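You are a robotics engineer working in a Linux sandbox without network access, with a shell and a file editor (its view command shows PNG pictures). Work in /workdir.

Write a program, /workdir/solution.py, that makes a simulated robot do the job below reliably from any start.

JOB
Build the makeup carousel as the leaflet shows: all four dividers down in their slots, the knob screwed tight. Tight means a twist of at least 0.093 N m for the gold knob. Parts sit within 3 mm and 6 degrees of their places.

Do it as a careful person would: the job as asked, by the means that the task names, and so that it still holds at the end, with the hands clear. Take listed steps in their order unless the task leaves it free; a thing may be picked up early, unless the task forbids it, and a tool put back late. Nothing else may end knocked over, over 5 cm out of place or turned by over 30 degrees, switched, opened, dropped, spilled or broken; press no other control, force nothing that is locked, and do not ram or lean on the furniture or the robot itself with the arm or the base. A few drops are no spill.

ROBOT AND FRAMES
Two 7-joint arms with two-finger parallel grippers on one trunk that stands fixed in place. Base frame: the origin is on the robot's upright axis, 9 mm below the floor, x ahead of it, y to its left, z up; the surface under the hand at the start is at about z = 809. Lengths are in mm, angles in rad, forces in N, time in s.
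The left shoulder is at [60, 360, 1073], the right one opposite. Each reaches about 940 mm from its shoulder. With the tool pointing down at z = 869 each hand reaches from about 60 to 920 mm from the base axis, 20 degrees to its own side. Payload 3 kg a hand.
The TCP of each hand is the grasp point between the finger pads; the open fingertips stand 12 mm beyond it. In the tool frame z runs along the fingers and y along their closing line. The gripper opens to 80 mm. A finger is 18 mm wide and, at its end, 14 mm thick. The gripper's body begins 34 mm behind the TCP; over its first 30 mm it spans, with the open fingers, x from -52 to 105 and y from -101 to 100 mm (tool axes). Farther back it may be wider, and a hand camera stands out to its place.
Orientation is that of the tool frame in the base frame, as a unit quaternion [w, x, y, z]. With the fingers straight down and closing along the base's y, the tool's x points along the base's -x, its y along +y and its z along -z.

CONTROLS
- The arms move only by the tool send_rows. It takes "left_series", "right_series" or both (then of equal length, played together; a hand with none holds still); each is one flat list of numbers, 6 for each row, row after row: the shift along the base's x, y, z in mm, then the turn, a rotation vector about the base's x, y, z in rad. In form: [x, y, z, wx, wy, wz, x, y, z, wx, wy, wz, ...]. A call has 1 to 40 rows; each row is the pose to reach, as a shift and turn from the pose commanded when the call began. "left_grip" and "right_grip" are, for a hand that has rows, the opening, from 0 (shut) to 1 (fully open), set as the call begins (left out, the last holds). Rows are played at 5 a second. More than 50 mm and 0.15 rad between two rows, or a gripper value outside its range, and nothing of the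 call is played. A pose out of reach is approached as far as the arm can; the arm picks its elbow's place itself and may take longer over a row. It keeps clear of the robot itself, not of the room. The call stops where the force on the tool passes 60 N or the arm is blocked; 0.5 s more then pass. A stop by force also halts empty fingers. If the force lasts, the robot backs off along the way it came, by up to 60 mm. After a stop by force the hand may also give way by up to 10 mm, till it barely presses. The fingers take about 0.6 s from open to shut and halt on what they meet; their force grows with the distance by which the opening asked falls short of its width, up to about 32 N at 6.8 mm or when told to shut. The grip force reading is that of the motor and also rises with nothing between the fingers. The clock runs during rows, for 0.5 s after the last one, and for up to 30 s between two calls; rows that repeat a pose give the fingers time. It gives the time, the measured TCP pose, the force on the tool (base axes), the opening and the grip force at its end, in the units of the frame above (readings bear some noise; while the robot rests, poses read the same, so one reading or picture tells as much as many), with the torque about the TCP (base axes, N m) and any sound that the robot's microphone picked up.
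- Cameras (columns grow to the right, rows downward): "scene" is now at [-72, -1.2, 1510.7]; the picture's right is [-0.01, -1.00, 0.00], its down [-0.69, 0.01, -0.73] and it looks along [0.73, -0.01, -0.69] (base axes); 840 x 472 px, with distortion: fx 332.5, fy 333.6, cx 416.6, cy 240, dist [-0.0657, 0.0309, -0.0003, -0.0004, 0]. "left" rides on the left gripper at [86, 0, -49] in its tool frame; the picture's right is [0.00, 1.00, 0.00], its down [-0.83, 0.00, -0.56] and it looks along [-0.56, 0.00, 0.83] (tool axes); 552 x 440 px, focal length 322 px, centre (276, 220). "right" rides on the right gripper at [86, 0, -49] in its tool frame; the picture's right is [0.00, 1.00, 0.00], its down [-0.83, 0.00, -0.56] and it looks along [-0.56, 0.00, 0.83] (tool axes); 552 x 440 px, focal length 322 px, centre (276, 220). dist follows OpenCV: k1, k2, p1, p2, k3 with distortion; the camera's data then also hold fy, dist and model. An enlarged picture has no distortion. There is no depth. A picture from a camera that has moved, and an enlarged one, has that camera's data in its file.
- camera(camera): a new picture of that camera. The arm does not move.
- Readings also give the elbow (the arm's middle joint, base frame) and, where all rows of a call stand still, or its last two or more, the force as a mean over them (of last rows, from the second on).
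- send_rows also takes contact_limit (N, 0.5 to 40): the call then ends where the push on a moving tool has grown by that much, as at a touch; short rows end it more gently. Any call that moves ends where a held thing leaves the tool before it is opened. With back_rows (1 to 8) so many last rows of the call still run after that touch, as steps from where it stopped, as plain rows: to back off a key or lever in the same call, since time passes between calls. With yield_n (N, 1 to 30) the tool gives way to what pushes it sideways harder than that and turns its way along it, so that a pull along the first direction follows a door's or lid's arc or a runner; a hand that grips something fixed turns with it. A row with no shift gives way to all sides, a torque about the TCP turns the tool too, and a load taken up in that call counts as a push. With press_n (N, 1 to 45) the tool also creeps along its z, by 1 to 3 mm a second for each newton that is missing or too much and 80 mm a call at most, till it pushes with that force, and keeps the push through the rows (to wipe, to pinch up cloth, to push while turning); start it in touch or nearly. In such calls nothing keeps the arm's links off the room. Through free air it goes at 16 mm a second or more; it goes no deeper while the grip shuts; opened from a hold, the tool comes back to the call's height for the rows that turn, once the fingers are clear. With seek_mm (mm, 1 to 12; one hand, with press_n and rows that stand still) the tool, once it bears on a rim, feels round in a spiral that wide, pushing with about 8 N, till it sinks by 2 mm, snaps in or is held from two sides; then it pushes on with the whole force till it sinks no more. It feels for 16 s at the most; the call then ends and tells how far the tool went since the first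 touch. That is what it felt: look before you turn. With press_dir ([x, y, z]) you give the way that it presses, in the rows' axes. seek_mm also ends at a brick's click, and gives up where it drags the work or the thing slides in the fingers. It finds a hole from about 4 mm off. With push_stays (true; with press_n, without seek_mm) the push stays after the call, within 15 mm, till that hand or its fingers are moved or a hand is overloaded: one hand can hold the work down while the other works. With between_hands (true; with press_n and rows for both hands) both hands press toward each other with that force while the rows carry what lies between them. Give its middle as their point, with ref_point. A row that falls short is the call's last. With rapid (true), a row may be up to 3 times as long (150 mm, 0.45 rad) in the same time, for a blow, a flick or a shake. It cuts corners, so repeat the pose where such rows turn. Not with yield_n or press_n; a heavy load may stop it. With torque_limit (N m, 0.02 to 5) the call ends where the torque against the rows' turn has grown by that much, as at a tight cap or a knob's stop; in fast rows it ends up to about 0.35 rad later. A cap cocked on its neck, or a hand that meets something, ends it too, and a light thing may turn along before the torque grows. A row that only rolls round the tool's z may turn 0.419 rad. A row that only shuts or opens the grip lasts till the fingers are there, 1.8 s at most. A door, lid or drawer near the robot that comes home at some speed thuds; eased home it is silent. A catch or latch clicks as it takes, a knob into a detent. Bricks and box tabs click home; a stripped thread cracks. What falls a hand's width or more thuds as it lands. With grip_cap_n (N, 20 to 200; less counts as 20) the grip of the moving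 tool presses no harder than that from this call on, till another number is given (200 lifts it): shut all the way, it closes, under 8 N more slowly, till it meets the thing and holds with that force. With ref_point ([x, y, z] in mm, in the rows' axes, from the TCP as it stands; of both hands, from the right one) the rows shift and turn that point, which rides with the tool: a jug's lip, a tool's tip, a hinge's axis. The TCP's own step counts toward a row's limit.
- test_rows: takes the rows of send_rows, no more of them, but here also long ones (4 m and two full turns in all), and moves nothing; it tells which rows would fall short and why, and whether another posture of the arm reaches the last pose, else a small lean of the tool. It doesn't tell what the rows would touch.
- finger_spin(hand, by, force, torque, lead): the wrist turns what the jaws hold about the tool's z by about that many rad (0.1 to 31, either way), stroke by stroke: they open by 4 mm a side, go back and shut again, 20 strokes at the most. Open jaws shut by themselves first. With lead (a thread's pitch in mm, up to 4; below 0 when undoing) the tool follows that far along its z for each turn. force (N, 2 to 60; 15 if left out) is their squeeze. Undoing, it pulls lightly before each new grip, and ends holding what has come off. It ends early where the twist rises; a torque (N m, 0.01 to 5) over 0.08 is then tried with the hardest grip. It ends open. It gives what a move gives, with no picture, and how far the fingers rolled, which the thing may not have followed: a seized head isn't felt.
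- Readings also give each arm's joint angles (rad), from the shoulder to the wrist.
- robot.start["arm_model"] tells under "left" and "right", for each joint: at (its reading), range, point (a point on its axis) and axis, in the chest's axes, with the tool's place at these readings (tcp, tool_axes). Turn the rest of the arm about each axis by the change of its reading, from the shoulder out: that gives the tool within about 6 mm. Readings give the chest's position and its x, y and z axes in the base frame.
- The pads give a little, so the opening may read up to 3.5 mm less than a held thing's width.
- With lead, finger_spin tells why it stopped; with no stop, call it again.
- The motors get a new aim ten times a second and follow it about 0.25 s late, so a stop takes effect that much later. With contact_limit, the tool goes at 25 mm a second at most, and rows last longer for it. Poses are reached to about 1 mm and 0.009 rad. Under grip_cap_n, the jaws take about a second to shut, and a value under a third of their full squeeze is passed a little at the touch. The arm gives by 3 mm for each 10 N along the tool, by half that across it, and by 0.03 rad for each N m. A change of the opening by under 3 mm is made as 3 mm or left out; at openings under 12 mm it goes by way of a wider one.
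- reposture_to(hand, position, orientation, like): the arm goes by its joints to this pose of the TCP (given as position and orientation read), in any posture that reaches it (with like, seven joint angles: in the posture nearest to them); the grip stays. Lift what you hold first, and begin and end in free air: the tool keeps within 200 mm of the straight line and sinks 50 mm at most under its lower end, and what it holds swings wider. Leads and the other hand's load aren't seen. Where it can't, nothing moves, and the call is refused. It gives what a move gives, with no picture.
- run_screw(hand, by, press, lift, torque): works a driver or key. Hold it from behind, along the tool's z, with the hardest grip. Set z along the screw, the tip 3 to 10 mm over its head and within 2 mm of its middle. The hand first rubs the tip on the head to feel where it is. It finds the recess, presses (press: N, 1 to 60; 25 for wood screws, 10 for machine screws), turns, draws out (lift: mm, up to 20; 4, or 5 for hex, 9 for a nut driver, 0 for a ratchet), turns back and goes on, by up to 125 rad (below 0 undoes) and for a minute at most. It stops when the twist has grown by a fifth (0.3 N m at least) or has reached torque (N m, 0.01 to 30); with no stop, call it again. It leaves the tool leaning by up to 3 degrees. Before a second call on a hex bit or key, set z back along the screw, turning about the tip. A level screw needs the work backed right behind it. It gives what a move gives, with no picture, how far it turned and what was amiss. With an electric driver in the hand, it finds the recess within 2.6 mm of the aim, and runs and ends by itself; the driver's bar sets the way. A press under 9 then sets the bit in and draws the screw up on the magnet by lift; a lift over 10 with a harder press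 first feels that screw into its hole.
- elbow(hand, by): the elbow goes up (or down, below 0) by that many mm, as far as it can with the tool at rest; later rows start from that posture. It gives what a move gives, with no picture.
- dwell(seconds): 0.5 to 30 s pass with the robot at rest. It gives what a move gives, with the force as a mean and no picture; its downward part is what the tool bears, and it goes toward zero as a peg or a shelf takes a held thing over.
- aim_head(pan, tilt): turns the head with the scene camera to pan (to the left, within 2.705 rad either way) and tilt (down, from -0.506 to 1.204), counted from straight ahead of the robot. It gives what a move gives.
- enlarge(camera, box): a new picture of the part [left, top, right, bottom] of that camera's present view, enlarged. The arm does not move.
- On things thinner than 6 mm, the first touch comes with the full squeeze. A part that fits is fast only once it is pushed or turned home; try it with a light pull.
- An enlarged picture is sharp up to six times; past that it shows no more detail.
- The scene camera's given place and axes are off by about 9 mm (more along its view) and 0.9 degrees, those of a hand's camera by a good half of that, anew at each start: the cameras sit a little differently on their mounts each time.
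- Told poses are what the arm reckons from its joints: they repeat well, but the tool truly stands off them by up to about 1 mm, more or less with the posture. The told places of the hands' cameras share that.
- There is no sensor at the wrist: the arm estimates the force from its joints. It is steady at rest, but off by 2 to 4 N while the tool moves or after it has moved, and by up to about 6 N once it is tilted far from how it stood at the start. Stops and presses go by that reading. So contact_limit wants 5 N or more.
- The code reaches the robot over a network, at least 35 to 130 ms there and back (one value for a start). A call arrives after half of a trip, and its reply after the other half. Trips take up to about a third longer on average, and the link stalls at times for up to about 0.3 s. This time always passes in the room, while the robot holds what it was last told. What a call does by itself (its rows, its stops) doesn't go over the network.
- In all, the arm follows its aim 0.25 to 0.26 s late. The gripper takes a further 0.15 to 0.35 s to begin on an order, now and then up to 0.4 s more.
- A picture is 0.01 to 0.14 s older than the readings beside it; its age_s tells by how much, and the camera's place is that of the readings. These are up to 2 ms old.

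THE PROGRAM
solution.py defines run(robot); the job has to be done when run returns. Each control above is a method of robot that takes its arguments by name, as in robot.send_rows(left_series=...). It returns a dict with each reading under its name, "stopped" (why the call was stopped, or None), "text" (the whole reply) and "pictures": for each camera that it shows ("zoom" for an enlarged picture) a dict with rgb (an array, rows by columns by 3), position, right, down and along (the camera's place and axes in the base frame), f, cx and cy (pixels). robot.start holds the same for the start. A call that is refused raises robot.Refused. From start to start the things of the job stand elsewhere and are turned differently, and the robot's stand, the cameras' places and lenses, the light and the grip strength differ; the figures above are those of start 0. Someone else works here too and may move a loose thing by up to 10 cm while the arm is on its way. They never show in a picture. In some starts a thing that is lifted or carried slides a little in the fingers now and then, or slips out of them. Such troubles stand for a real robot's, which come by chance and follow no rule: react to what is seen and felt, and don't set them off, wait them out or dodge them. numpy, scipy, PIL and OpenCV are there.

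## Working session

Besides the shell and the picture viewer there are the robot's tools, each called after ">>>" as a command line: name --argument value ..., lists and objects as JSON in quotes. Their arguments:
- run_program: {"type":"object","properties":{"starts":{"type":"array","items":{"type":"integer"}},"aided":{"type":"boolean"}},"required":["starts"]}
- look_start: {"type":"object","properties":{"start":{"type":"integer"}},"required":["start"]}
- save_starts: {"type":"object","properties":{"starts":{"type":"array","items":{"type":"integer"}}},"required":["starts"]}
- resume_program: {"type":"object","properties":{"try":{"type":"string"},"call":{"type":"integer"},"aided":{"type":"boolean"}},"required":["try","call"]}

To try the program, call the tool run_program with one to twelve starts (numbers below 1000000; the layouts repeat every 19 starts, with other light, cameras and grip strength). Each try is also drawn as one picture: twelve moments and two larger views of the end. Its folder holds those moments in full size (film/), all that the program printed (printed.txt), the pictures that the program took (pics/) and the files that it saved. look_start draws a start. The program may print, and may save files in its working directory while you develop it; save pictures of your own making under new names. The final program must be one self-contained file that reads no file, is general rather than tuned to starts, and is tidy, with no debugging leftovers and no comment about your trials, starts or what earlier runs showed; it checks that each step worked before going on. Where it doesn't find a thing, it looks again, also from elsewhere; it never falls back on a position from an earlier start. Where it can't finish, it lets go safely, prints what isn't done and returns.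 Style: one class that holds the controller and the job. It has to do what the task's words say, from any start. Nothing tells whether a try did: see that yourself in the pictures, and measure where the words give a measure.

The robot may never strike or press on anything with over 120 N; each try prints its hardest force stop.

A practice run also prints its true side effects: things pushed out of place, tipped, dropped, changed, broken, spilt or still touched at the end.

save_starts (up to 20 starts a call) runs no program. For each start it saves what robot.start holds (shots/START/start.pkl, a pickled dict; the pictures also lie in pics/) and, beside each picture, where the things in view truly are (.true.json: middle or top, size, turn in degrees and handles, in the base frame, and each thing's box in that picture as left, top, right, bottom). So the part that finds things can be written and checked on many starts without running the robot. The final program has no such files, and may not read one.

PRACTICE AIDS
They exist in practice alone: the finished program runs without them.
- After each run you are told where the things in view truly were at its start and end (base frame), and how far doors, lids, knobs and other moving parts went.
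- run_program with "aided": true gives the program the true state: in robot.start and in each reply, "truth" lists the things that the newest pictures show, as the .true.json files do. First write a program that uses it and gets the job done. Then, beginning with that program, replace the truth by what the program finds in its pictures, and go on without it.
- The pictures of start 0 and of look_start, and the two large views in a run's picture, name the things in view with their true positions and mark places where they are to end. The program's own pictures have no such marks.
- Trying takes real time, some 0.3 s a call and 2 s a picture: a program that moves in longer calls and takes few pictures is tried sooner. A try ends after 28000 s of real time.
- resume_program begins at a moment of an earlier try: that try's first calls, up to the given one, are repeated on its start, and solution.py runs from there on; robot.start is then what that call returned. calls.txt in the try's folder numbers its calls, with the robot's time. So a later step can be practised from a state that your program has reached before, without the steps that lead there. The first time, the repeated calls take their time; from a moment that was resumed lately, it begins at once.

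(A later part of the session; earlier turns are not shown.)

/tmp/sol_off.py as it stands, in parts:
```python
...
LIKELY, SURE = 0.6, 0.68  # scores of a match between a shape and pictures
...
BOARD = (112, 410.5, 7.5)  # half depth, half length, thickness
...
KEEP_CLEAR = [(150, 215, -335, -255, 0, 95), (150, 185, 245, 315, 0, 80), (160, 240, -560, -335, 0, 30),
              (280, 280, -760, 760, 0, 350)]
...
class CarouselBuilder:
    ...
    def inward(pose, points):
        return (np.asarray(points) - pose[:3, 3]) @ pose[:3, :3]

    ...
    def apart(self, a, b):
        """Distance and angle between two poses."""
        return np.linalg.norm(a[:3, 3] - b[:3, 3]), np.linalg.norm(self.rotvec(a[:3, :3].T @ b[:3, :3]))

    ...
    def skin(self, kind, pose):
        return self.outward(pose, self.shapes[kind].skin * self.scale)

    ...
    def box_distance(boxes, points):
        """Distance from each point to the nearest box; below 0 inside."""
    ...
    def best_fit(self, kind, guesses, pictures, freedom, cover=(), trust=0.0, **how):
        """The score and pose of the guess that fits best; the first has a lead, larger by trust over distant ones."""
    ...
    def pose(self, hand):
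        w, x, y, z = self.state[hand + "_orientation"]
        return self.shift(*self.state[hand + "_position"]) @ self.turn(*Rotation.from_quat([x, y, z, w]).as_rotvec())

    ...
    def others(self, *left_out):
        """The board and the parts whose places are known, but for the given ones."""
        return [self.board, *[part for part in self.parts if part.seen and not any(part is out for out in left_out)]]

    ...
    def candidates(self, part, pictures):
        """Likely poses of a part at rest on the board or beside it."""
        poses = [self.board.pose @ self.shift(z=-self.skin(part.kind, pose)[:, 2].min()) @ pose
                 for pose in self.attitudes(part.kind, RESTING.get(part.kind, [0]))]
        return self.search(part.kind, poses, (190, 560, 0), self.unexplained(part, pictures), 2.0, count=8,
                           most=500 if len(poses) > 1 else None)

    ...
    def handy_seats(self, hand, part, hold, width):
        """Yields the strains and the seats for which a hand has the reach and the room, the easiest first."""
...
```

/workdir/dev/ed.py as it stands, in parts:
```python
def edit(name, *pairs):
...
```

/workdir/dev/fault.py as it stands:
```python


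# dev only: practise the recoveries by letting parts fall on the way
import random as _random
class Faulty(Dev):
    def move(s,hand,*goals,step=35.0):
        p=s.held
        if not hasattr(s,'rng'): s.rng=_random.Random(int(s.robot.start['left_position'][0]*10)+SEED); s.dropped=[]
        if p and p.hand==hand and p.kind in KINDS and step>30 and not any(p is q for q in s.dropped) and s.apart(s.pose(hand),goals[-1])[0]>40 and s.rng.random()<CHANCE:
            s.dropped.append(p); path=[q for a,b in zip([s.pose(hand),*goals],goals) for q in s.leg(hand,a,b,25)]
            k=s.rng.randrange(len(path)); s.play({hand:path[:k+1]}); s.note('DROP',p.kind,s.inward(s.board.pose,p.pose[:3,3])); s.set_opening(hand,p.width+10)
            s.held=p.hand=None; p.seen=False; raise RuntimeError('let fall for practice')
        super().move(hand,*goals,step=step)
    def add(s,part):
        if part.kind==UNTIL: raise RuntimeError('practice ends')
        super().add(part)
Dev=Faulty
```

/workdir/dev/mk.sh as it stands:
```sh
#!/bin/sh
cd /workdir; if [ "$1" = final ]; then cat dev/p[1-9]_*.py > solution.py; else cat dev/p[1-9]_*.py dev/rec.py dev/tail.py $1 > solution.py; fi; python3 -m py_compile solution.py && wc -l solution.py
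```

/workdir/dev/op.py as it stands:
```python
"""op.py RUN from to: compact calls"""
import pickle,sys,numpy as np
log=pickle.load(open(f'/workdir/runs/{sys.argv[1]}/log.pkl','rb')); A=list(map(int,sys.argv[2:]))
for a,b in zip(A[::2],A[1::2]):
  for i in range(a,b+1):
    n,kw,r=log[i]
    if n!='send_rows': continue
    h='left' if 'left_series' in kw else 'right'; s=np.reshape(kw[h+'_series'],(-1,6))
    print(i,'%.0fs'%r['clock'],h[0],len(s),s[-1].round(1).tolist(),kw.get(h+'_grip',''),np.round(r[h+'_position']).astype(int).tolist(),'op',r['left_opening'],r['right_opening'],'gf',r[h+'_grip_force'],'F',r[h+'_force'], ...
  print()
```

View /tmp/m.png

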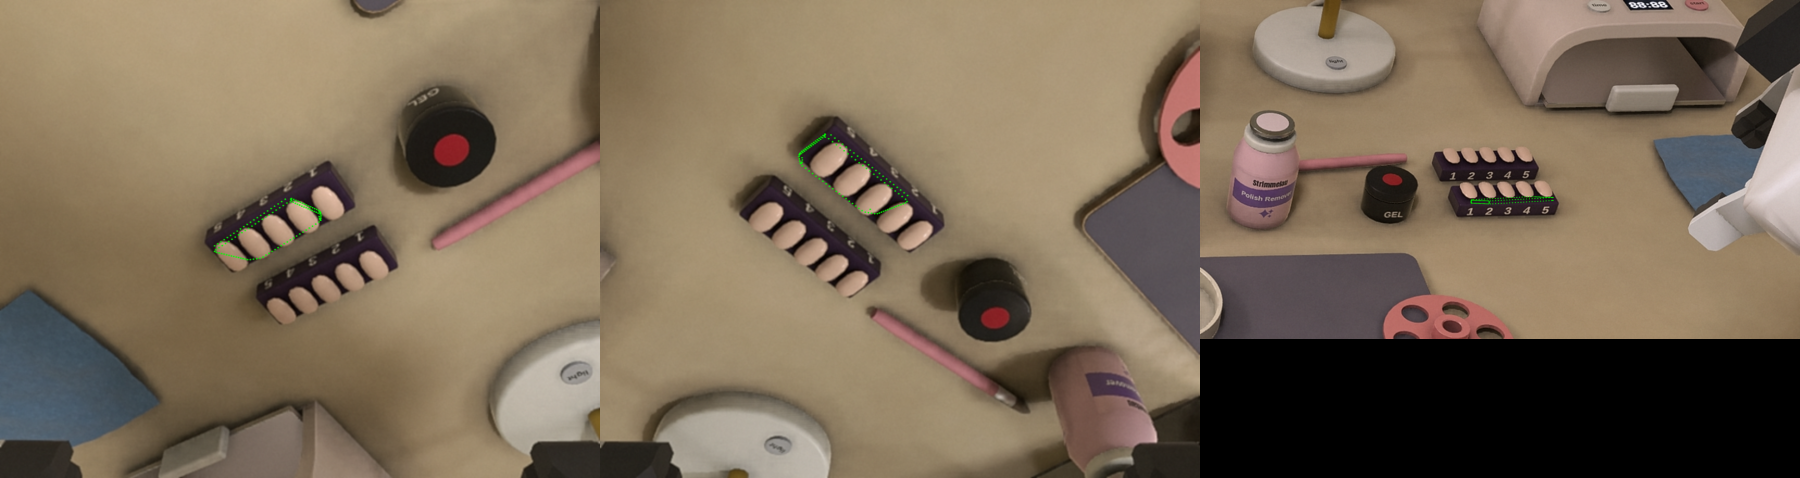

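```bash
cd /workdir/dev && python3 - <<'E'
from ed import edit
edit('p4',('    def confirm(self','        score, pose = self.best_fit(part.kind, guesses, pictures, freedom, cover, **how)'),'''    def possible(self, part, poses):
        """Those of a part's poses that are on the counter, off the fixtures and not another part's."""
        twins = [self.middle(other.kind, other.pose) for other in self.others(part) if other.kind == part.kind]

        def sound(pose):
            middle = self.middle(part.kind, pose)
            return (all(np.linalg.norm(middle - twin) > 12 for twin in twins)
                    and self.skin(part.kind, pose)[:, 2].min() > self.board.pose[2, 3] - BOARD[2] - 5
                    and self.box_distance(KEEP_CLEAR, self.inward(self.board.pose, [middle]))[0] > 8)

        return list(filter(sound, poses))

    def confirm(self, part, guesses, pictures, freedom, least=LIKELY, **how):
        """Takes the guess that fits best as a part's pose, if it is good enough; tells whether it was."""
        guesses, cover = self.possible(part, guesses), self.others(part)
''',
'''        likely = [part.pose] * int(part.seen) + self.candidates(part, pictures)[:3]
''','''        likely = self.possible(part, [part.pose, *self.candidates(part, pictures)])[:3]
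''')
edit('p6','''        options = self.handy_seats(hand, part, hold, part.width)
        for _, seat in sorted(options, key=lambda option: option[0] + 0.15 * self.apart(option[1], part.pose)[1]):
''','''        options = [(strain + np.dot(self.apart(seat, part.pose), (0.005, 0.15)), seat)
                   for strain, seat in self.handy_seats(hand, part, hold, part.width)]
        for _, seat in sorted(options, key=lambda option: option[0]):
''')
edit('p1','2.6, 14','2.6, 20')
E
(echo "KINDS,CHANCE,SEED,UNTIL=('divider',),0.6,1,'spacer'"; cat fault.py) > /tmp/extra.py; sh mk.sh /tmp/extra.py
```

```text
1739 solution.py
```

>>> run_program --starts '[13,15,18]' --aided true

```text
start 13: the program ran to its end; ended at 897 s after 463 calls; force stops 0; side effects: none; picture: runs/023_start13/film.png
truly, at the start (base frame, mm): carousel foot middle [607.0, -42.0, 885.0], turned -30.0 degrees; steel bearing middle [555.0, -162.0, 809.0], turned 10.0 degrees; large carousel tray middle [672.0, 129.0, 828.0], turned -81.0 degrees; gold spacer middle [533.0, -405.0, 824.0], turned 83.0 degrees; small carousel tray middle [686.0, -222.0, 818.0], turned -93.0 degrees; pink lipstick plate middle [637.0, -441.0, 813.0], turned -149.0 degrees; pink divider middle [618.0, 286.0, 827.0], turned -93.0 degrees; pink divider middle [662.0, 283.0, 827.0], turned -93.0 degrees; pink divider middle [707.0, 281.0, 827.0], turned -93.0 degrees; pink divider middle [752.0, 278.0, 827.0], turned -93.0 degrees; gold knob middle [579.0, -276.0, 820.0], turned -127.0 degrees; spare toothbrush head middle [836.0, 217.0, 836.0], turned -93.0 degrees; spare toothbrush head middle [838.0, 247.0, 836.0], turned -93.0 degrees; carousel work board middle [655.0, -43.0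, 807.0], turned -93.0 degrees; lipstick cap middle [596.0, 253.0, 680.0], turned -89.0 degrees; tweezers middle [850.0, 311.0, 801.0], turned -13.0 degrees
truly, at the end (base frame, mm): carousel foot middle [609.0, -44.0, 885.0], turned -31.0 degrees; large carousel tray middle [609.0, -45.0, 850.0], turned 83.0 degrees; gold spacer middle [533.0, -404.0, 824.0], turned 83.0 degrees; small carousel tray middle [687.0, -222.0, 818.0], turned -93.0 degrees; pink lipstick plate middle [637.0, -441.0, 813.0], turned -149.0 degrees; pink divider middle [604.0, -86.0, 852.0], turned 83.0 degrees; pink divider middle [651.0, -50.0, 852.0], turned 173.0 degrees; pink divider middle [566.0, -39.0, 852.0], turned 173.0 degrees; pink divider middle [614.0, -3.0, 852.0], turned -97.0 degrees; gold knob middle [579.0, -276.0, 820.0], turned -127.0 degrees
truly, parts that move: dabber dish slides from 0 (shut) to 4 (open) mm: -0 at the start, -0 to -0 on the way, -0 at the end; nail care drawer slides from 0 (shut) to 425 (open) mm: 0 at the start, 0 to 0 on the way, 0 at the end; face powder lid turns from 0 (shut) to 120 (open) degrees: -0 at the start, -0 to -0 on the way, -0 at the end; makeup drawer slides from 0 (shut) to 425 (open) mm: 52.7 at the start, 52.7 to 52.7 on the way, 52.7 at the end
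42 bearing: it is no longer where it was
139 divider: let fall for practice
210 divider: let fall for practice
306 divider: let fall for practice
356 divider: the right hand cannot fit it as it is held
420    !! 420 ['left hand out of reach, approached as far as the arm can: row 12 (row 12: joint 5, 6 at its end (1 is at the shoulder); short by 31.0 mm and 0.052 rad']
463 Stopped: practice ends. Not done: spacer, small tray, plate, knob.
[] cpu 363 pics 178

start 15: the program ran to its end; ended at 1089 s after 559 calls; force stops 0; side effects: none; picture: runs/023_start15/film.png
truly, at the start (base frame, mm): carousel foot middle [698.0, -38.0, 893.0], turned -90.0 degrees; steel bearing middle [627.0, -171.0, 814.0], turned 17.0 degrees; large carousel tray middle [679.0, 186.0, 834.0], turned 179.0 degrees; gold spacer middle [639.0, -413.0, 829.0], turned 110.0 degrees; small carousel tray middle [729.0, -223.0, 823.0], turned -90.0 degrees; pink lipstick plate middle [730.0, -369.0, 818.0], turned -90.0 degrees; pink divider middle [622.0, 302.0, 832.0], turned -90.0 degrees; pink divider middle [669.0, 303.0, 832.0], turned -90.0 degrees; pink divider middle [715.0, 303.0, 832.0], turned -90.0 degrees; pink divider middle [762.0, 304.0, 832.0], turned -90.0 degrees; gold knob middle [615.0, -282.0, 825.0], turned 129.0 degrees; carousel work board middle [683.0, -38.0, 812.0], turned -90.0 degrees; dabber dish middle [864.0, -349.0, 892.0], slid to -0.0 (shut 0.0, open 4.0); spare toothbrush head middle [850.0, 236.0, 840.0], turned -90.0 degrees; spare toothbrush head middle [850.0, 206.0, 840.0], turned -90.0 degrees; polish remover dabber middle [864.0, -349.0, 843.0], turned -90.0 degrees
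truly, at the end (base frame, mm): carousel foot middle [697.0, -36.0, 893.0], turned -90.0 degrees; large carousel tray middle [697.0, -36.0, 857.0], turned -59.0 degrees; gold spacer middle [639.0, -413.0, 829.0], turned 110.0 degrees; small carousel tray middle [729.0, -223.0, 823.0], turned -90.0 degrees; pink lipstick plate middle [730.0, -369.0, 818.0], turned -90.0 degrees; pink divider middle [719.0, -74.0, 858.0], turned -59.0 degrees; pink divider middle [734.0, -14.0, 858.0], turned -149.0 degrees; pink divider middle [659.0, -58.0, 858.0], turned 31.0 degrees; pink divider middle [674.0, 3.0, 858.0], turned -60.0 degrees; gold knob middle [615.0, -282.0, 825.0], turned 129.0 degrees
truly, parts that move: dabber dish slides from 0 (shut) to 4 (open) mm: -0 at the start, -0 to -0 on the way, -0 at the end; nail care drawer slides from 0 (shut) to 425 (open) mm: 0 at the start, 0 to 0 on the way, 0 at the end; makeup drawer slides from 0 (shut) to 425 (open) mm: 0 at the start, 0 to 0 on the way, 0 at the end
117 divider: let fall for practice
211 divider: let fall for practice
267 divider: it does not sit well in the fingers
398 divider: let fall for practice
455 divider: the right hand cannot fit it as it is held
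509 divider: the right hand cannot fit it as it is held
559 Stopped: practice ends. Not done: spacer, small tray, plate, knob.
[] cpu 278 pics 209

start 18: the program ran to its end; ended at 1177 s after 590 calls; force stops 0; side effects: none; picture: runs/023_start18/film.png
truly, at the start (base frame, mm): carousel foot middle [619.0, -109.0, 884.0], turned -87.0 degrees; steel bearing middle [563.0, -235.0, 806.0], turned -87.0 degrees; large carousel tray middle [602.0, 70.0, 825.0], turned -75.0 degrees; gold spacer middle [522.0, -310.0, 821.0], turned 42.0 degrees; small carousel tray middle [660.0, -292.0, 815.0], turned -87.0 degrees; pink lipstick plate middle [651.0, -433.0, 809.0], turned 91.0 degrees; pink divider middle [526.0, 226.0, 824.0], turned -87.0 degrees; pink divider middle [572.0, 229.0, 824.0], turned -87.0 degrees; pink divider middle [619.0, 232.0, 824.0], turned -87.0 degrees; pink divider middle [666.0, 235.0, 824.0], turned -87.0 degrees; gold knob middle [561.0, -499.0, 817.0], turned 110.0 degrees; dabber dish middle [798.0, -384.0, 883.0], slid to -0.0 (shut 0.0, open 4.0); spare toothbrush head middle [752.0, 199.0, 831.0], turned -87.0 degrees; spare toothbrush head middle [754.0, 169.0, 831.0], turned -87.0 degrees; carousel work board middle [605.0, -110.0, 803.0], turned -87.0 degrees; polish remover dabber middle [798.0, -384.0, 835.0], turned -87.0 degrees
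truly, at the end (base frame, mm): carousel foot middle [621.0, -108.0, 884.0], turned -87.0 degrees; large carousel tray middle [622.0, -108.0, 848.0], turned 13.0 degrees; gold spacer middle [522.0, -310.0, 821.0], turned 42.0 degrees; small carousel tray middle [660.0, -292.0, 815.0], turned -87.0 degrees; pink lipstick plate middle [651.0, -433.0, 809.0], turned 91.0 degrees; pink divider middle [632.0, -152.0, 850.0], turned 103.0 degrees; pink divider middle [665.0, -98.0, 850.0], turned 13.0 degrees; pink divider middle [580.0, -118.0, 850.0], turned 13.0 degrees; pink divider middle [612.0, -66.0, 850.0], turned 103.0 degrees; gold knob middle [561.0, -499.0, 817.0], turned 110.0 degrees
truly, parts that move: dabber dish slides from 0 (shut) to 4 (open) mm: -0 at the start, -0 to -0 on the way, -0 at the end; nail care drawer slides from 0 (shut) to 425 (open) mm: 0 at the start, 0 to 0 on the way, 0 at the end; makeup drawer slides from 0 (shut) to 425 (open) mm: 0 at the start, 0 to 0 on the way, 0 at the end
119 divider: let fall for practice
193 divider: let fall for practice
286 divider: let fall for practice
357 divider: let fall for practice
408 divider: the right hand cannot fit it as it is held
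454 divider: the right hand cannot fit it as it is held
499 divider: the right hand cannot fit it as it is held
545 divider: the right hand cannot fit it as it is held
590 Stopped: practice ends. Not done: spacer, small tray, plate, knob.
[] cpu 460 pics 217
```

```bash
cd /workdir; wc -l dev/p*.py; cat dev/p5_plan.py
```

```text
  330 dev/p1_head.py
  310 dev/p2_see.py
  204 dev/p3_arm.py
  240 dev/p4_find.py
  195 dev/p5_plan.py
  370 dev/p6_job.py
   30 dev/prof.py
 1679 total
    # ---------------------------------------------------------------- grasps

    def symmetries(self, kind):
        """Changes of a part's pose that leave it as it is."""
        spins = [self.turn(z=angle) for angle in self.around({"divider": 2, "large tray": 4}.get(kind, 24))]
        return spins + [self.flip(kind) @ spin for spin in spins if kind in ("bearing", "spacer")]

    def round_grasps(self, kind):
        """The pads go across a round stretch of the part, and the hand leans about their line."""
        grasps = []
        for index, (low, middle, high, width) in enumerate(np.multiply(HOLDS[kind], self.scale)):
            for lean in 0.24 * (np.arange(-13, 14) if kind in TUMBLED else np.arange(-3, 4)):
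                extent = 8.9 * abs(np.cos(lean)) + 8.7 * abs(np.sin(lean))
                pads = self.shift(z=np.clip(middle, low + extent, high - extent))
                pose = pads @ self.tool(PI / 4, lean) @ self.shift(z=-3.5)
                final = index == 0 and abs(lean) < (0.1 if kind == "knob" else 0.8)
                cost = abs(lean - LEAN.get(kind, 0)) * (1.5 if kind in LEAN else 0.5) if final else 0.2 * index
                grasps.append(SimpleNamespace(pose=pose, width=width, final=final, cost=cost))
        return grasps

    def divider_grasps(self):
        """By the faces from any side, or by two edges from the front."""
        half, top = np.max(DIVIDER, 0) * self.scale
        faces = [(-15, top - 3, 0.3, 0), (-15, top - 3, 0.6, 0.5), (-12, top - 3, 0, 0.8)]
        grasps = [SimpleNamespace(pose=self.shift(x, 0, z) @ self.tool(0, lean), width=2.6, final=True, cost=cost)
                  for x, z, lean, cost in faces]
        for lean in self.around(12):
            x, z = np.clip(40 * np.array([-np.sin(lean), np.cos(lean)]), (2 - half, 2 - top / 2), (half - 2, top / 2 - 2))
            grasps.append(SimpleNamespace(pose=self.shift(x, 0, top / 2 + z) @ self.tool(0, lean), width=2.6,
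                                          final=False, cost=0))
        front = self.shift(0, -2, top / 2) @ self.turn(x=-PI / 2)
        for quarter, offset, lean in itertools.product(range(4), (-11, 0, 11), (0, -0.25, 0.25)):
            tips = front @ self.turn(z=quarter * PI / 2) @ self.shift(offset, 0, 8.7 * abs(np.sin(lean)))
            grasps.append(SimpleNamespace(pose=tips @ self.tool(0, lean) @ self.shift(z=-12.4), final=False,
                                          width=2 * half if quarter % 2 else top, cost=0.2 + 4 * abs(lean)))
        return grasps

    def grasps(self, kind):
        """Ways to hold a part: the tool's pose in its frame, the width, whether it can be fitted so, a cost."""
        return self.divider_grasps() if kind == "divider" else self.round_grasps(kind)

    def seats(self, kind):
        """The poses in which a part may sit in the carousel."""
        if kind != "divider":
            return [self.foot.pose @ self.shift(z=SEAT[kind] * self.scale) @ self.turn(z=a) for a in self.around(36)]
        slot = self.shift(-SLOT_RADIUS * self.scale, 0, (SEAT[kind] - SEAT["large tray"]) * self.scale)
        slots = [self.tray.pose @ self.turn(z=angle) @ slot for angle in self.around(4)]
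        return [slot for slot in slots if all(self.apart(slot, part.pose)[0] > 20 for part in self.parts if part.fitted)]

    def entry(self, kind):
        """How far over its seat a part is still clear of the rod or the slot."""
        return (HEIGHT["large tray"] + 4 if kind == "divider" else HEIGHT["foot"] - SEAT[kind] + 6) * self.scale

    def way_in(self, kind):
        """Poses, in its seat's frame, that a part has to pass; a divider dips its outer end in first."""
        over = self.shift(z=self.entry(kind))
        if kind != "divider":
            return [over, over @ self.shift(z=-20)]
        corner = self.shift(DIVIDER[0][0] * self.scale)
        return [over] + [self.shift(x, 0, z * self.scale) @ corner @ self.turn(y=-dip) @ np.linalg.inv(corner)
                         for x, z, dip in ((1.5, 30, 0.3), (1.5, 19, 0.3), (0, 11, 0), (0, -2, 0))]

    def handy_seats(self, hand, part, hold, width):
        """Yields the strains and the seats for which a hand has the reach and the room, the easiest first."""
        points, way, seats = self.obstacles(hand, part), self.way_in(part.kind), self.seats(part.kind)
        extremes = [self.shift(z=8) @ way[0], *way[1:-1], np.eye(4)]
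        strains = [max(self.strain(hand, seat @ step @ hold) for step in extremes) for seat in seats]
        for strain, seat in sorted(zip(strains, seats), key=lambda option: option[0]):
            if strain < 1 and all(self.clearance(hand, seat @ step @ hold, width + 12, points) > 0.5 for step in way):
                yield strain, seat

    def backed_off(self, pose, distance):
        """A tool pose moved as nearly upward as the pads allow."""
        return self.shift(*distance * self.unit(np.array([0, 0, 1]) - pose[2, 1] * pose[:3, 1])) @ pose

    def can_take(self, part, choice):
        """Whether a hand has room to come down on a part."""
        pose = part.pose @ choice.symmetry @ choice.grasp.pose
        tips = self.outward(pose, self.box_points(self.finger_boxes(choice.opening), 999))
        points = self.obstacles(choice.hand, part)
        return (tips[:, 2].min() > self.ground(pose[:3, 3]) - 2.5
                and self.gap(pose, choice.opening, self.skin(part.kind, part.pose)) > 0.3
                and all(self.clearance(choice.hand, self.backed_off(pose, height), choice.opening, points) > choice.margin
                        for height in (0, 10, 20, 40, 60, 90, 120)))

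    def takers(self, kind, hold, width):
        """Ways for the other hand to take a held part so that it can be fitted, the roomiest first."""
        giver, found = self.hand_skin(hold, width + 8), []
        for grasp in self.grasps(kind):
            for symmetry in self.symmetries(kind)[::1 if kind == "divider" else 6] * int(grasp.final):
                pose = symmetry @ grasp.pose
                gap = min(self.gap(pose @ self.shift(z=-back), grasp.width + 12, giver) for back in (0, 15, 40))
                if gap > 2.5 and pose[:3, 2] @ hold[:3, 2] < 0.1:
                    found.append(SimpleNamespace(grasp=grasp, symmetry=symmetry, opening=grasp.width + 12,
                                                 cost=0.3 * grasp.cost + 3 / gap))
        return sorted(found, key=lambda taker: taker.cost)

    def choices(self, part, grasp, extra):
        """The ways within reach to take a part by one grasp, with their costs."""
        found = []
        for hand in SIDE:
            fitting = next(self.handy_seats(hand, part, grasp.pose, grasp.width), [3])[0] if grasp.final else 0
            for symmetry in self.symmetries(part.kind):
                pose = part.pose @ symmetry @ grasp.pose
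                strain = max(self.strain(hand, self.backed_off(pose, z)) for z in (0, 60)) if pose[2, 2] < -0.55 else 1
                if strain < 1:
                    cost = extra + grasp.cost + strain + fitting
                    cost += sum(0.4 for tried in part.tried if np.all(np.less(self.apart(tried, pose), (8, 0.3))))
                    found += [SimpleNamespace(hand=hand, grasp=grasp, symmetry=symmetry, opening=grasp.width + play,
                                              margin=margin, cost=cost + price)
                              for play, margin, price in ((16, 5, 0), (7, 1.5, 0.7))]
        return found

    def choose(self, part):
        """The best way, if any, to take a part: ready to be fitted, else to be handed over, else to be put elsewhere."""
        for purpose in ("fit", "hand over", "move"):
            choices = []
            for grasp in self.grasps(part.kind):
                if grasp.final == (purpose == "fit"):
                    takers = self.takers(part.kind, grasp.pose, grasp.width) if purpose == "hand over" else []
                    if takers or purpose != "hand over":
                        choices += self.choices(part, grasp, takers[0].cost if takers else 0)
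            for choice in sorted(choices, key=lambda choice: choice.cost):
                pose = part.pose @ choice.symmetry @ choice.grasp.pose
                if self.can_take(part, choice) and self.in_reach(choice.hand, [self.backed_off(pose, 60), pose]):
                    return choice
        return None

    def fingertips(self, spot, yaw, lean):
        """The tool pose with the lowest edge of the shut fingers on a spot."""
        return self.shift(*spot) @ self.tool(yaw, lean) @ self.shift(-8.7 * np.sign(lean), 0, -12.4)

    def ways_to_press(self, hand):
        """Yields ways for shut fingers to just over a divider's top, clear of the hand that turns the knob."""
        swept = [self.hand_skin(self.pose(OTHER[hand]) @ self.turn(z=angle), 40) for angle in self.around(16)]
        points, poses = np.vstack([self.obstacles(hand, *self.dividers), *swept]), []
        for divider in self.dividers:
            inward = self.unit((self.tray.pose - divider.pose)[:3, 3] * (1, 1, 0))
            spot = self.outward(divider.pose, (0, 0, HEIGHT["divider"] * self.scale)) - 9 * inward
            poses += [self.fingertips(spot, np.arctan2(inward[1], inward[0]) + skew, 0.95) for skew in (0, -0.4, 0.4)]
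        outside = self.slack_yaw(hand, self.foot.pose[:3, 3])
        for pose in sorted(poses, key=lambda pose: abs(self.unfold(hand, pose)[5] - outside)):
            way = [self.shift(z=8) @ pose @ self.shift(z=-back) for back in (130, 60, 0)]
            if (all(self.strain(hand, goal) < 1 and self.clearance(hand, goal, 0, points) > 2 for goal in [*way, pose])
                    and self.in_reach(hand, [*way, pose])):
                yield way

    def slides(self, part, points):
        """The ways that a part can slide along the ground, those that end with the most room round it first."""
        skin, middle = self.skin(part.kind, part.pose)[::3], self.middle(part.kind, part.pose)
        standing = points[points[:, 2] > skin[:, 2].min()]
        solid, plan = cKDTree(standing), cKDTree(standing[:, :2])
        least = min(solid.query(skin)[0].min() - 0.7, 2.5)

        def cramped(way):
            x, y, _ = self.inward(self.board.pose, middle + way)
            return max(0, abs(x + 15) - 45) + max(0, abs(y) - 330) - min(plan.query((skin + way)[:, :2])[0].min(), 50)

        ways = [length * self.turn(z=angle)[:3, 0] for length in (35, 65) for angle in self.around(24)]
        ways = [way for way in ways if all(solid.query(skin + way * n / 8)[0].min() > least for n in range(1, 9))]
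        return sorted(ways, key=cramped)

    def meetings(self, part, taker):
        """Poses of the held part, over the board, in which both hands should get at it, with their costs."""
        giver, holds = part.hand, {part.hand: np.linalg.inv(part.grip), OTHER[part.hand]: taker.symmetry @ taker.grasp.pose}
        leftward = self.unit(holds["right"][:3, 2] - holds["left"][:3, 2])
        across = self.turn(x=-PI / 2) @ self.swing(leftward).T @ self.shift(*-self.middle(part.kind, np.eye(4)))
        options = []
        for roll, spot in itertools.product(self.around(24), self.grid([-30], np.linspace(-270, 270, 7), range(90, 330, 40))):
            pose = self.shift(*self.outward(self.board.pose, spot)) @ self.turn(y=roll) @ across
            fingers = [(pose @ hold)[:3, 2] for hold in holds.values()]
            if all(z < 0.1 and x > -0.4 for x, _, z in fingers):
                strain = max(self.strain(hand, pose @ hold) for hand, hold in holds.items())
                over_stack = np.linalg.norm((pose - self.foot.pose)[:2, 3]) < 120
                cost = taker.cost + strain + spot[2] / 300 + abs(pose[1, 3]) / 600 + over_stack
                options += [(cost, taker, pose)] * int(strain < 1)
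        return options

    def free_place(self, part):
        """A pose on the board, in reach of both hands if it may be, in which the held part can be put down."""
        hand, hold, points = part.hand, np.linalg.inv(part.grip), self.obstacles(part.hand)
        up = max(np.vstack([np.eye(3), -np.eye(3)]), key=lambda axis: 0.3 * axis[2] - axis @ hold[:3, 2])
        lying = self.swing(up).T @ self.shift(*-self.middle(part.kind, np.eye(4)))
        lying[2, 3] -= self.skin(part.kind, lying)[:, 2].min()
        spots = self.outward(self.board.pose, self.grid(range(-70, 51, 20), range(-340, 281, 20), [0]))
        room = cKDTree(points[points[:, 2] < spots[0, 2] + 100, :2]).query(spots[:, :2])[0] - self.radius(part.kind)
        far = cdist(spots, [self.shoulder(side) for side in SIDE]).max(1)
        lying[2, 3] += max(0, 9 - self.outward(lying @ hold, self.box_points(HAND_BOXES, 999))[:, 2].min())
        for index in np.argsort(far - 2 * np.minimum(room, 40)):
            poses = [self.shift(*spots[index]) @ self.turn(z=yaw) @ lying for yaw in self.around(12) if room[index] > 8]
            for pose in sorted(poses, key=lambda pose: self.strain(hand, pose @ hold)):
                if self.strain(hand, pose @ hold) < 1 and self.clearance(hand, pose @ hold, part.width + 12, points) > 5:
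                    return pose
        raise RuntimeError("there is no room to put it down")
```

```bash
cd /workdir; cat dev/p6_job.py
```

```text
    # ---------------------------------------------------------------- taking and letting go

    def shut_on(self, hand, part, width):
        self.set_opening(hand, 0)
        if not 0.8 * width - 1 < self.opening(hand) < 1.1 * width + 1.5:
            raise RuntimeError("the fingers did not close on it")

    def hold(self, hand, part):
        self.held, part.hand, part.width = part, hand, self.opening(hand)
        part.grip = np.linalg.inv(self.pose(hand)) @ part.pose

    def let_go(self):
        part, hand = self.held, self.held.hand
        self.held = part.hand = None
        self.set_opening(hand, part.width + 12)

    def on_rod(self, part):
        x, y, z = self.inward(self.foot.pose, part.pose[:3, 3])
        return np.hypot(x, y) < 4 and z < HEIGHT["foot"] * self.scale - 1.5

    def drag(self, part):
        """Pins a part that cannot be grasped under the fingertips, and slides it toward open ground."""
        skin, middle = self.skin(part.kind, part.pose), self.middle(part.kind, part.pose)
        columns = cKDTree(skin[:, :2]).query_ball_point(skin[::1 + len(skin) // 30, :2], 9)
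        spots = [np.r_[skin[near, :2].mean(0), skin[near, 2].max()] for near in columns]
        pins = [(hand, self.fingertips(spot, yaw, lean), np.linalg.norm(spot - middle) / 30 + abs(lean) / 2)
                for hand in SIDE for spot in spots for yaw in self.around(12) for lean in (0, 0.4, -0.4, 0.8, -0.8)]
        pins = sorted(pins, key=lambda pin: pin[2] + self.strain(*pin[:2]))
        points = {hand: self.obstacles(hand, part) for hand in SIDE}
        for way in self.slides(part, points["left"])[:6]:
            for hand, pose, _ in pins:
                goals = [self.shift(z=90) @ pose, self.shift(z=20) @ pose, pose, self.shift(*way / 2) @ pose,
                         self.shift(*way) @ pose]
                if (all(self.strain(hand, goal) < 1 and self.clearance(hand, goal, 0, points[hand]) > 3 for goal in goals)
                        and self.in_reach(hand, goals)):
                    self.set_opening(hand, 0)
                    self.travel(hand, goals[1])
                    self.feel(hand, self.shift(z=-4) @ pose, force=6, step=2.5)
                    self.follow({hand: [self.shift(*way) @ self.pose(hand)]}, 5, press_n=8, press_dir=[0, 0, -1])
                    part.pose = self.shift(*way) @ part.pose
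                    return
        raise RuntimeError("no hand can get at it")

    def pick(self, part, choice):
        """Takes a part where it lies."""
        hand, hold = choice.hand, choice.symmetry @ choice.grasp.pose
        part.tried.append(part.pose @ hold)
        self.set_opening(hand, choice.opening)
        self.travel(hand, self.backed_off(part.pose @ hold, 60))
        self.sight(hand, part)
        if not self.can_take(part, choice):
            raise RuntimeError("there is less room round it than it seemed")
        goal = part.pose @ hold
        self.move(hand, self.backed_off(goal, 45), self.backed_off(goal, 28), step=12)
        if self.feel(hand, goal) > 4:
            raise RuntimeError("something is in the fingers' way")
        self.shut_on(hand, part, choice.grasp.width)
        part.pose = part.pose @ choice.symmetry
        self.hold(hand, part)
        if not self.on_rod(part):
            self.move(hand, self.shift(z=28) @ goal, step=7)

    def hold_out(self, part):
        """Brings the held part to where the other hand can take it ready to be fitted; gives that hand's way."""
        giver, hand, hold = part.hand, OTHER[part.hand], np.linalg.inv(part.grip)
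        points = self.obstacles(giver)
        options = [option for taker in self.takers(part.kind, hold, part.width)[:6] for option in self.meetings(part, taker)]
        rehearsals = itertools.count()
        for _, taker, pose in sorted(options, key=lambda option: option[0]):
            way = [pose @ taker.symmetry @ taker.grasp.pose @ self.shift(z=z) for z in (-150, -70, 12)]
            way_back = [pose @ hold @ self.shift(z=z) for z in (0, -70, -130)]
            if any(self.clearance(side, goal, 60, points) < 20 for side, goals in ((hand, way), (giver, way_back))
                   for goal in goals):
                continue
            if next(rehearsals) > 80:
                break
            if self.in_reach(giver, way_back) and "at its end" not in self.rehearse(hand, way):
                self.travel(giver, pose @ hold)
                route = self.route(hand, way[0])
                if route and self.in_reach(hand, route + way):
                    return taker
        raise RuntimeError("the other hand cannot take it as it is held")

    def hand_over(self, part):
        """Passes a part to the other hand."""
        giver, hand, taker = part.hand, OTHER[part.hand], self.hold_out(part)
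        self.set_opening(hand, taker.opening)
        self.measure_grip(part, self.look_all(self.middle(part.kind, part.pose), self.radius(part.kind) + 14))
        hold = taker.symmetry @ taker.grasp.pose
        self.travel(hand, part.pose @ hold @ self.shift(z=-150))
        self.move(hand, part.pose @ hold @ self.shift(z=-50), step=15)
        self.sight(hand, part)
        goal = part.pose @ hold
        part.grip = np.linalg.inv(self.pose(giver)) @ part.pose
        self.settle(hand, goal @ self.shift(z=-28))
        if self.feel(hand, goal) > 3:
            raise RuntimeError("the hands are in each other's way")
        self.held = None  # the new grip may twist it out of the old one
        try:
            self.shut_on(hand, part, taker.grasp.width)
        finally:
            self.held = part
        part.pose = part.pose @ taker.symmetry
        self.hold(hand, part)
        self.set_opening(giver, self.opening(giver) + 10)
        self.move(giver, self.pose(giver) @ self.shift(z=-130), step=10)
        self.park(giver)

    def put_down(self, part):
        goal = self.free_place(part) @ np.linalg.inv(part.grip)
        self.travel(part.hand, self.shift(z=20) @ goal)
        self.feel(part.hand, self.shift(z=-3) @ goal, force=7, step=2.5)
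        self.let_go()

    def withdraw(self):
        """Frees both hands and takes them to where they wait."""
        busy = self.held.hand if self.held else None
        for hand in SIDE:
            if hand != busy and not self.waiting(hand):
                if self.opening(hand) > 1:
                    self.set_opening(hand, self.opening(hand) + 5)
                meeting = self.apart(self.pose(hand), self.pose(OTHER[hand]))[0] < 140
                pose = self.pose(hand)
                self.follow({hand: [pose @ self.shift(z=-90) if meeting else self.backed_off(pose, 30)]}, 10)
        for hand in SIDE:
            if hand != busy:
                self.park(hand)
        if busy:
            self.put_down(self.held)
            self.withdraw()

    # ---------------------------------------------------------------- fitting

    def best_seat(self, part):
        """The seat that the hand with a part reaches most easily."""
        hand, hold, way = part.hand, np.linalg.inv(part.grip), self.way_in(part.kind)
        options = [(strain + np.dot(self.apart(seat, part.pose), (0.005, 0.15)), seat)
                   for strain, seat in self.handy_seats(hand, part, hold, part.width)]
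        for _, seat in sorted(options, key=lambda option: option[0]):
            if self.in_reach(hand, [seat @ step @ hold for step in [self.shift(z=8) @ way[0], *way[1:]]]):
                return seat
        raise RuntimeError(f"the {hand} hand cannot fit it as it is held")

    def line_up(self, part):
        """Brings the held part right over its seat; gives the seat."""
        hand, over = part.hand, self.way_in(part.kind)[0]
        for _ in range(4):
            seat = self.best_seat(part)
            goal, away = self.shift(z=8) @ seat @ over @ np.linalg.inv(part.grip), (part.pose - seat @ over)[:3, 3]
            if np.linalg.norm(away[:2]) > 170:
                low_way = self.route(hand, self.shift(*150 * self.unit(away[:2]), away[2]) @ goal)
                if low_way and self.strain(hand, low_way[-1]) < 1:
                    self.move(hand, *low_way)
            self.travel(hand, goal)
            self.measure_grip(part, self.find_stack())
            seat = min(self.seats(part.kind), key=lambda pose: self.apart(pose, part.pose)[1])
            goal = seat @ over @ np.linalg.inv(part.grip)
            if np.all(np.less(self.apart(goal, self.pose(hand)), (18, 0.15))):
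                self.settle(hand, goal)
                return seat
        raise RuntimeError("it cannot be lined up")

    def insert(self, part, lower):
        """Lines the held part up and lowers it, anew if it catches; gives its seat."""
        with contextlib.suppress(RuntimeError):  # the arm may be in the way of the cameras
            self.find_stack()
        for _ in range(3):
            seat = self.line_up(part)
            start = self.pose(part.hand)
            if lower(part, seat):
                return seat
            self.move(part.hand, self.shift(z=8) @ start, step=8)
        raise RuntimeError("it does not go in")

    def lower_ring(self, ring, seat):
        """Slips a ring down the rod as far as the hand can follow it; tells whether it went on."""
        hand, start, points = ring.hand, self.pose(ring.hand), self.obstacles(ring.hand)
        way = np.arange(0, (ring.pose - seat)[2, 3] + 1, 1.5)
        free = itertools.takewhile(lambda depth: self.gap(self.shift(z=-depth) @ start, ring.width + 12, points) > 0.5, way)
        lowest = start[2, 3] - max(free, default=0)
        for _ in range(3):
            before = self.pose(hand)
            short = self.feel(hand, self.shift(z=lowest - before[2, 3]) @ before, force=11)
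            if short < 8 or self.apart(before, self.pose(hand))[0] < 3 or not self.on_rod(ring):
                break
        return self.inward(self.foot.pose, ring.pose[:3, 3])[2] < (SEAT["knob"] - 8) * self.scale

    def lower_divider(self, divider, seat):
        """Sets a divider into the wall's slot, then down into the hub's too; tells whether it went in."""
        _, dipped, *goals = [seat @ step @ np.linalg.inv(divider.grip) for step in self.way_in("divider")]
        self.settle(divider.hand, dipped)
        return all(self.feel(divider.hand, goal, step=3) < slack for goal, slack in zip(goals, (4, 5, 9)))

    def lower_knob(self, knob, seat):
        """Sets the knob on the end of the thread; tells whether it went on."""
        self.feel(knob.hand, self.shift(z=4) @ seat @ np.linalg.inv(knob.grip), force=6, step=1.5)
        return self.on_rod(knob)

    def thread(self, ring):
        """Lets a ring go as far down the rod as it may be."""
        if self.on_rod(ring):
            self.lower_ring(ring, self.seats(ring.kind)[0])
        else:
            self.insert(ring, self.lower_ring)
        self.let_go()

    def slot_in(self, divider):
        seat = self.insert(divider, self.lower_divider)
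        slots = [slot for slot in self.seats("divider") if self.apart(slot, seat)[0] > 20]
        if slots:
            self.bring_round(divider.hand, slots)
        self.let_go()

    def bring_round(self, hand, slots):
        """Turns the tray by the divider in a hand, till a free slot lies handy for the hand at the stands."""
        start, axis = self.shift(z=1.5) @ self.pose(hand), self.shift(*self.tray.pose[:3, 3])
        fetcher = self.nearer_hand(self.outward(self.board.pose, (*STANDS[0], 0)))
        points, hold, options = self.obstacles(hand, self.tray, *self.dividers), self.grasps("divider")[0].pose, [(2, [])]

        def effort(side, pose):
            return self.strain(side, pose) if self.clearance(side, pose, 16, points) > 1 else 1

        for step in (-0.07, 0.07):
            turns = [axis @ self.turn(z=step * n) @ np.linalg.inv(axis) for n in range(45)]
            for n, turn in enumerate(itertools.takewhile(lambda turn: effort(hand, turn @ start) < 0.8, turns)):
                options.append((min(effort(fetcher, turn @ slot @ hold) for slot in slots) + 0.003 * n, turns[:n + 1]))
        for _, turns in sorted(options, key=lambda option: option[0]):
            if len(turns) < 2:
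                return
            if self.in_reach(hand, [turn @ start for turn in turns[::4] + turns[-1:]]):
                self.play({hand: [turn @ start for turn in turns]})
                return self.turn_tray_to(turns[-1] @ self.tray.pose)

    def centre_on(self, hand, knob):
        """Brings the open fingers round the knob on the rod; tells how far the knob is from its seat."""
        pictures = self.look_all(self.middle("knob", knob.pose), 36)
        guesses = self.search("knob", [knob.pose], (6, 6, 8), pictures, 1.0, count=2, cover=self.others(knob))
        if not self.confirm(knob, guesses, pictures, (2, 2, 2, 0, 0, 0), least=0.5, first=2.5):
            knob.seen = False
            raise RuntimeError("it is not on the rod")
        grasp = next(grasp for grasp in self.grasps("knob") if grasp.final)
        self.settle(hand, self.shift(*(knob.pose @ grasp.pose)[:3, 3]) @ self.tool(self.unfold(hand, self.pose(hand))[5]))
        return knob.pose[2, 3] - self.seats("knob")[0][2, 3]

    def steady(self, hand):
        """Presses on a divider with shut fingers, so that the foot stays put; tells whether it could."""
        with contextlib.suppress(RuntimeError):  # the arm may be in the way of the cameras
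            self.find_stack()
        for way in itertools.islice(self.ways_to_press(hand), 3):
            with contextlib.suppress(RuntimeError):
                self.set_opening(hand, 0)
                self.travel(hand, way[0])
                self.move(hand, way[-1], step=12)
                if self.feel(hand, self.shift(z=-14) @ way[-1], force=6, step=1.5) > 2:
                    self.call("send_rows", **{hand + "_series": [0.0] * 30}, press_n=10, press_dir=[0, 0, -1],
                              push_stays=True)
                    return True
            self.stand_off(hand)
        return False

    def stand_off(self, hand):
        """Takes shut fingers out from under the small tray, and the hand to where it waits."""
        lifted = self.shift(z=10) @ self.pose(hand)
        if self.apart(lifted, self.tray.pose)[0] < 170:
            self.follow({hand: [lifted, lifted @ self.shift(z=-130)]}, 10)
        self.park(hand)

    def screw(self, knob):
        """Spins the knob down the thread, then tightens it while the other hand holds the carousel."""
        hand = knob.hand
        if not self.on_rod(knob):
            self.insert(knob, self.lower_knob)
        self.held = knob.hand = None
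        for _ in range(8):
            stopped = self.call("finger_spin", hand=hand, by=12, force=15, torque=0.06, lead=PITCH)
            left = self.centre_on(hand, knob)
            if stopped:
                break
        if left > TOLERANCE:
            self.call("finger_spin", hand=hand, by=-6, lead=-PITCH)
            raise RuntimeError("it does not run down the thread")
        steadied = self.steady(OTHER[hand])
        for torque in TORQUES:
            if not self.tight:
                self.centre_on(hand, knob)
                stopped = self.call("finger_spin", hand=hand, by=2, force=30, torque=torque, lead=PITCH)
                self.tight = "torque asked for" in (stopped or "")
        if steadied:
            self.stand_off(OTHER[hand])
        if not self.tight:
            raise RuntimeError("it does not come tight")

    # ---------------------------------------------------------------- the job

    def inspect(self, part, pictures):
        """Whether a part sits in its place in the carousel."""
        kind = part.kind
        seats = self.seats(kind)[:4 if kind == "divider" else 1]
        half, skews = self.entry(kind) / 2, (0, -0.12, 0.12) if kind == "divider" else (0,)
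        poses = [seat @ self.shift(z=half) @ self.turn(z=skew) for seat in seats for skew in skews]
        guesses = self.search(kind, poses, (7.5 * any(skews), 7.5 * any(skews), half), pictures, 1.5, count=3)
        if not self.confirm(part, seats + guesses, pictures, (1, 1, 3, 0.03, 0.03, 0.03), least=0.5, first=2.5):
            return False
        part.seen = True
        if part is self.tray:
            part.pose = self.fit_ribs(part.pose, pictures, self.others(part))
        seat = min(seats, key=lambda seat: self.apart(part.pose, seat)[0])
        distance, angle = self.apart(part.pose, seat)
        angle = angle if kind == "divider" else np.arccos(min(part.pose[2, 2], 1))
        return distance < TOLERANCE and angle < 0.08 and (kind != "knob" or self.tight)

    def find_kit(self):
        """Surveys the counter, each time from other places, till the board and the foot are found."""
        for attempt in range(4):
            try:
                return self.survey(attempt)
            except RuntimeError as mishap:
                print(f"survey: {mishap}")
        raise RuntimeError("the kit could not be found")

    def add(self, part):
        """Fits one part, starting afresh after each mishap."""
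        fit = {"divider": self.slot_in, "knob": self.screw}.get(part.kind, self.thread)
        for _ in range(ATTEMPTS):
            try:
                self.withdraw()
                pictures = self.find_stack()
                if part.tried and self.inspect(part, pictures):
                    part.fitted = True
                    return
                lost = part.tried and not part.seen
                pictures = self.take_stock()
                if lost or not part.seen:
                    self.hunt(part, pictures)
                choice = self.choose(part)
                if choice is None:
                    self.drag(part)
                    continue
                self.pick(part, choice)
                if not choice.grasp.final:
                    self.hand_over(part)
                fit(part)
            except (RuntimeError, self.robot.Refused) as mishap:
                print(f"{part.kind}: {mishap}")
        raise RuntimeError(f"the {part.kind} could not be fitted")

    def give_up(self):
        """Leaves the hands empty and, if they can get there, clear of the work."""
        for _ in range(2):
            try:
                return self.withdraw()
            except (RuntimeError, self.robot.Refused):
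                if self.held:
                    self.feel(self.held.hand, self.shift(z=-300) @ self.pose(self.held.hand), step=8)
                    self.let_go()

    def build(self):
        try:
            self.find_kit()
            for part in self.parts[1:]:
                self.add(part)
            print("The carousel is built and its knob is tight.")
        except (RuntimeError, self.robot.Refused) as mishap:
            missing = ", ".join(part.kind for part in self.parts if not part.fitted)
            print(f"Stopped: {mishap}. Not done: {missing}.")
            self.give_up()


def run(robot):
    CarouselBuilder(robot).build()
```

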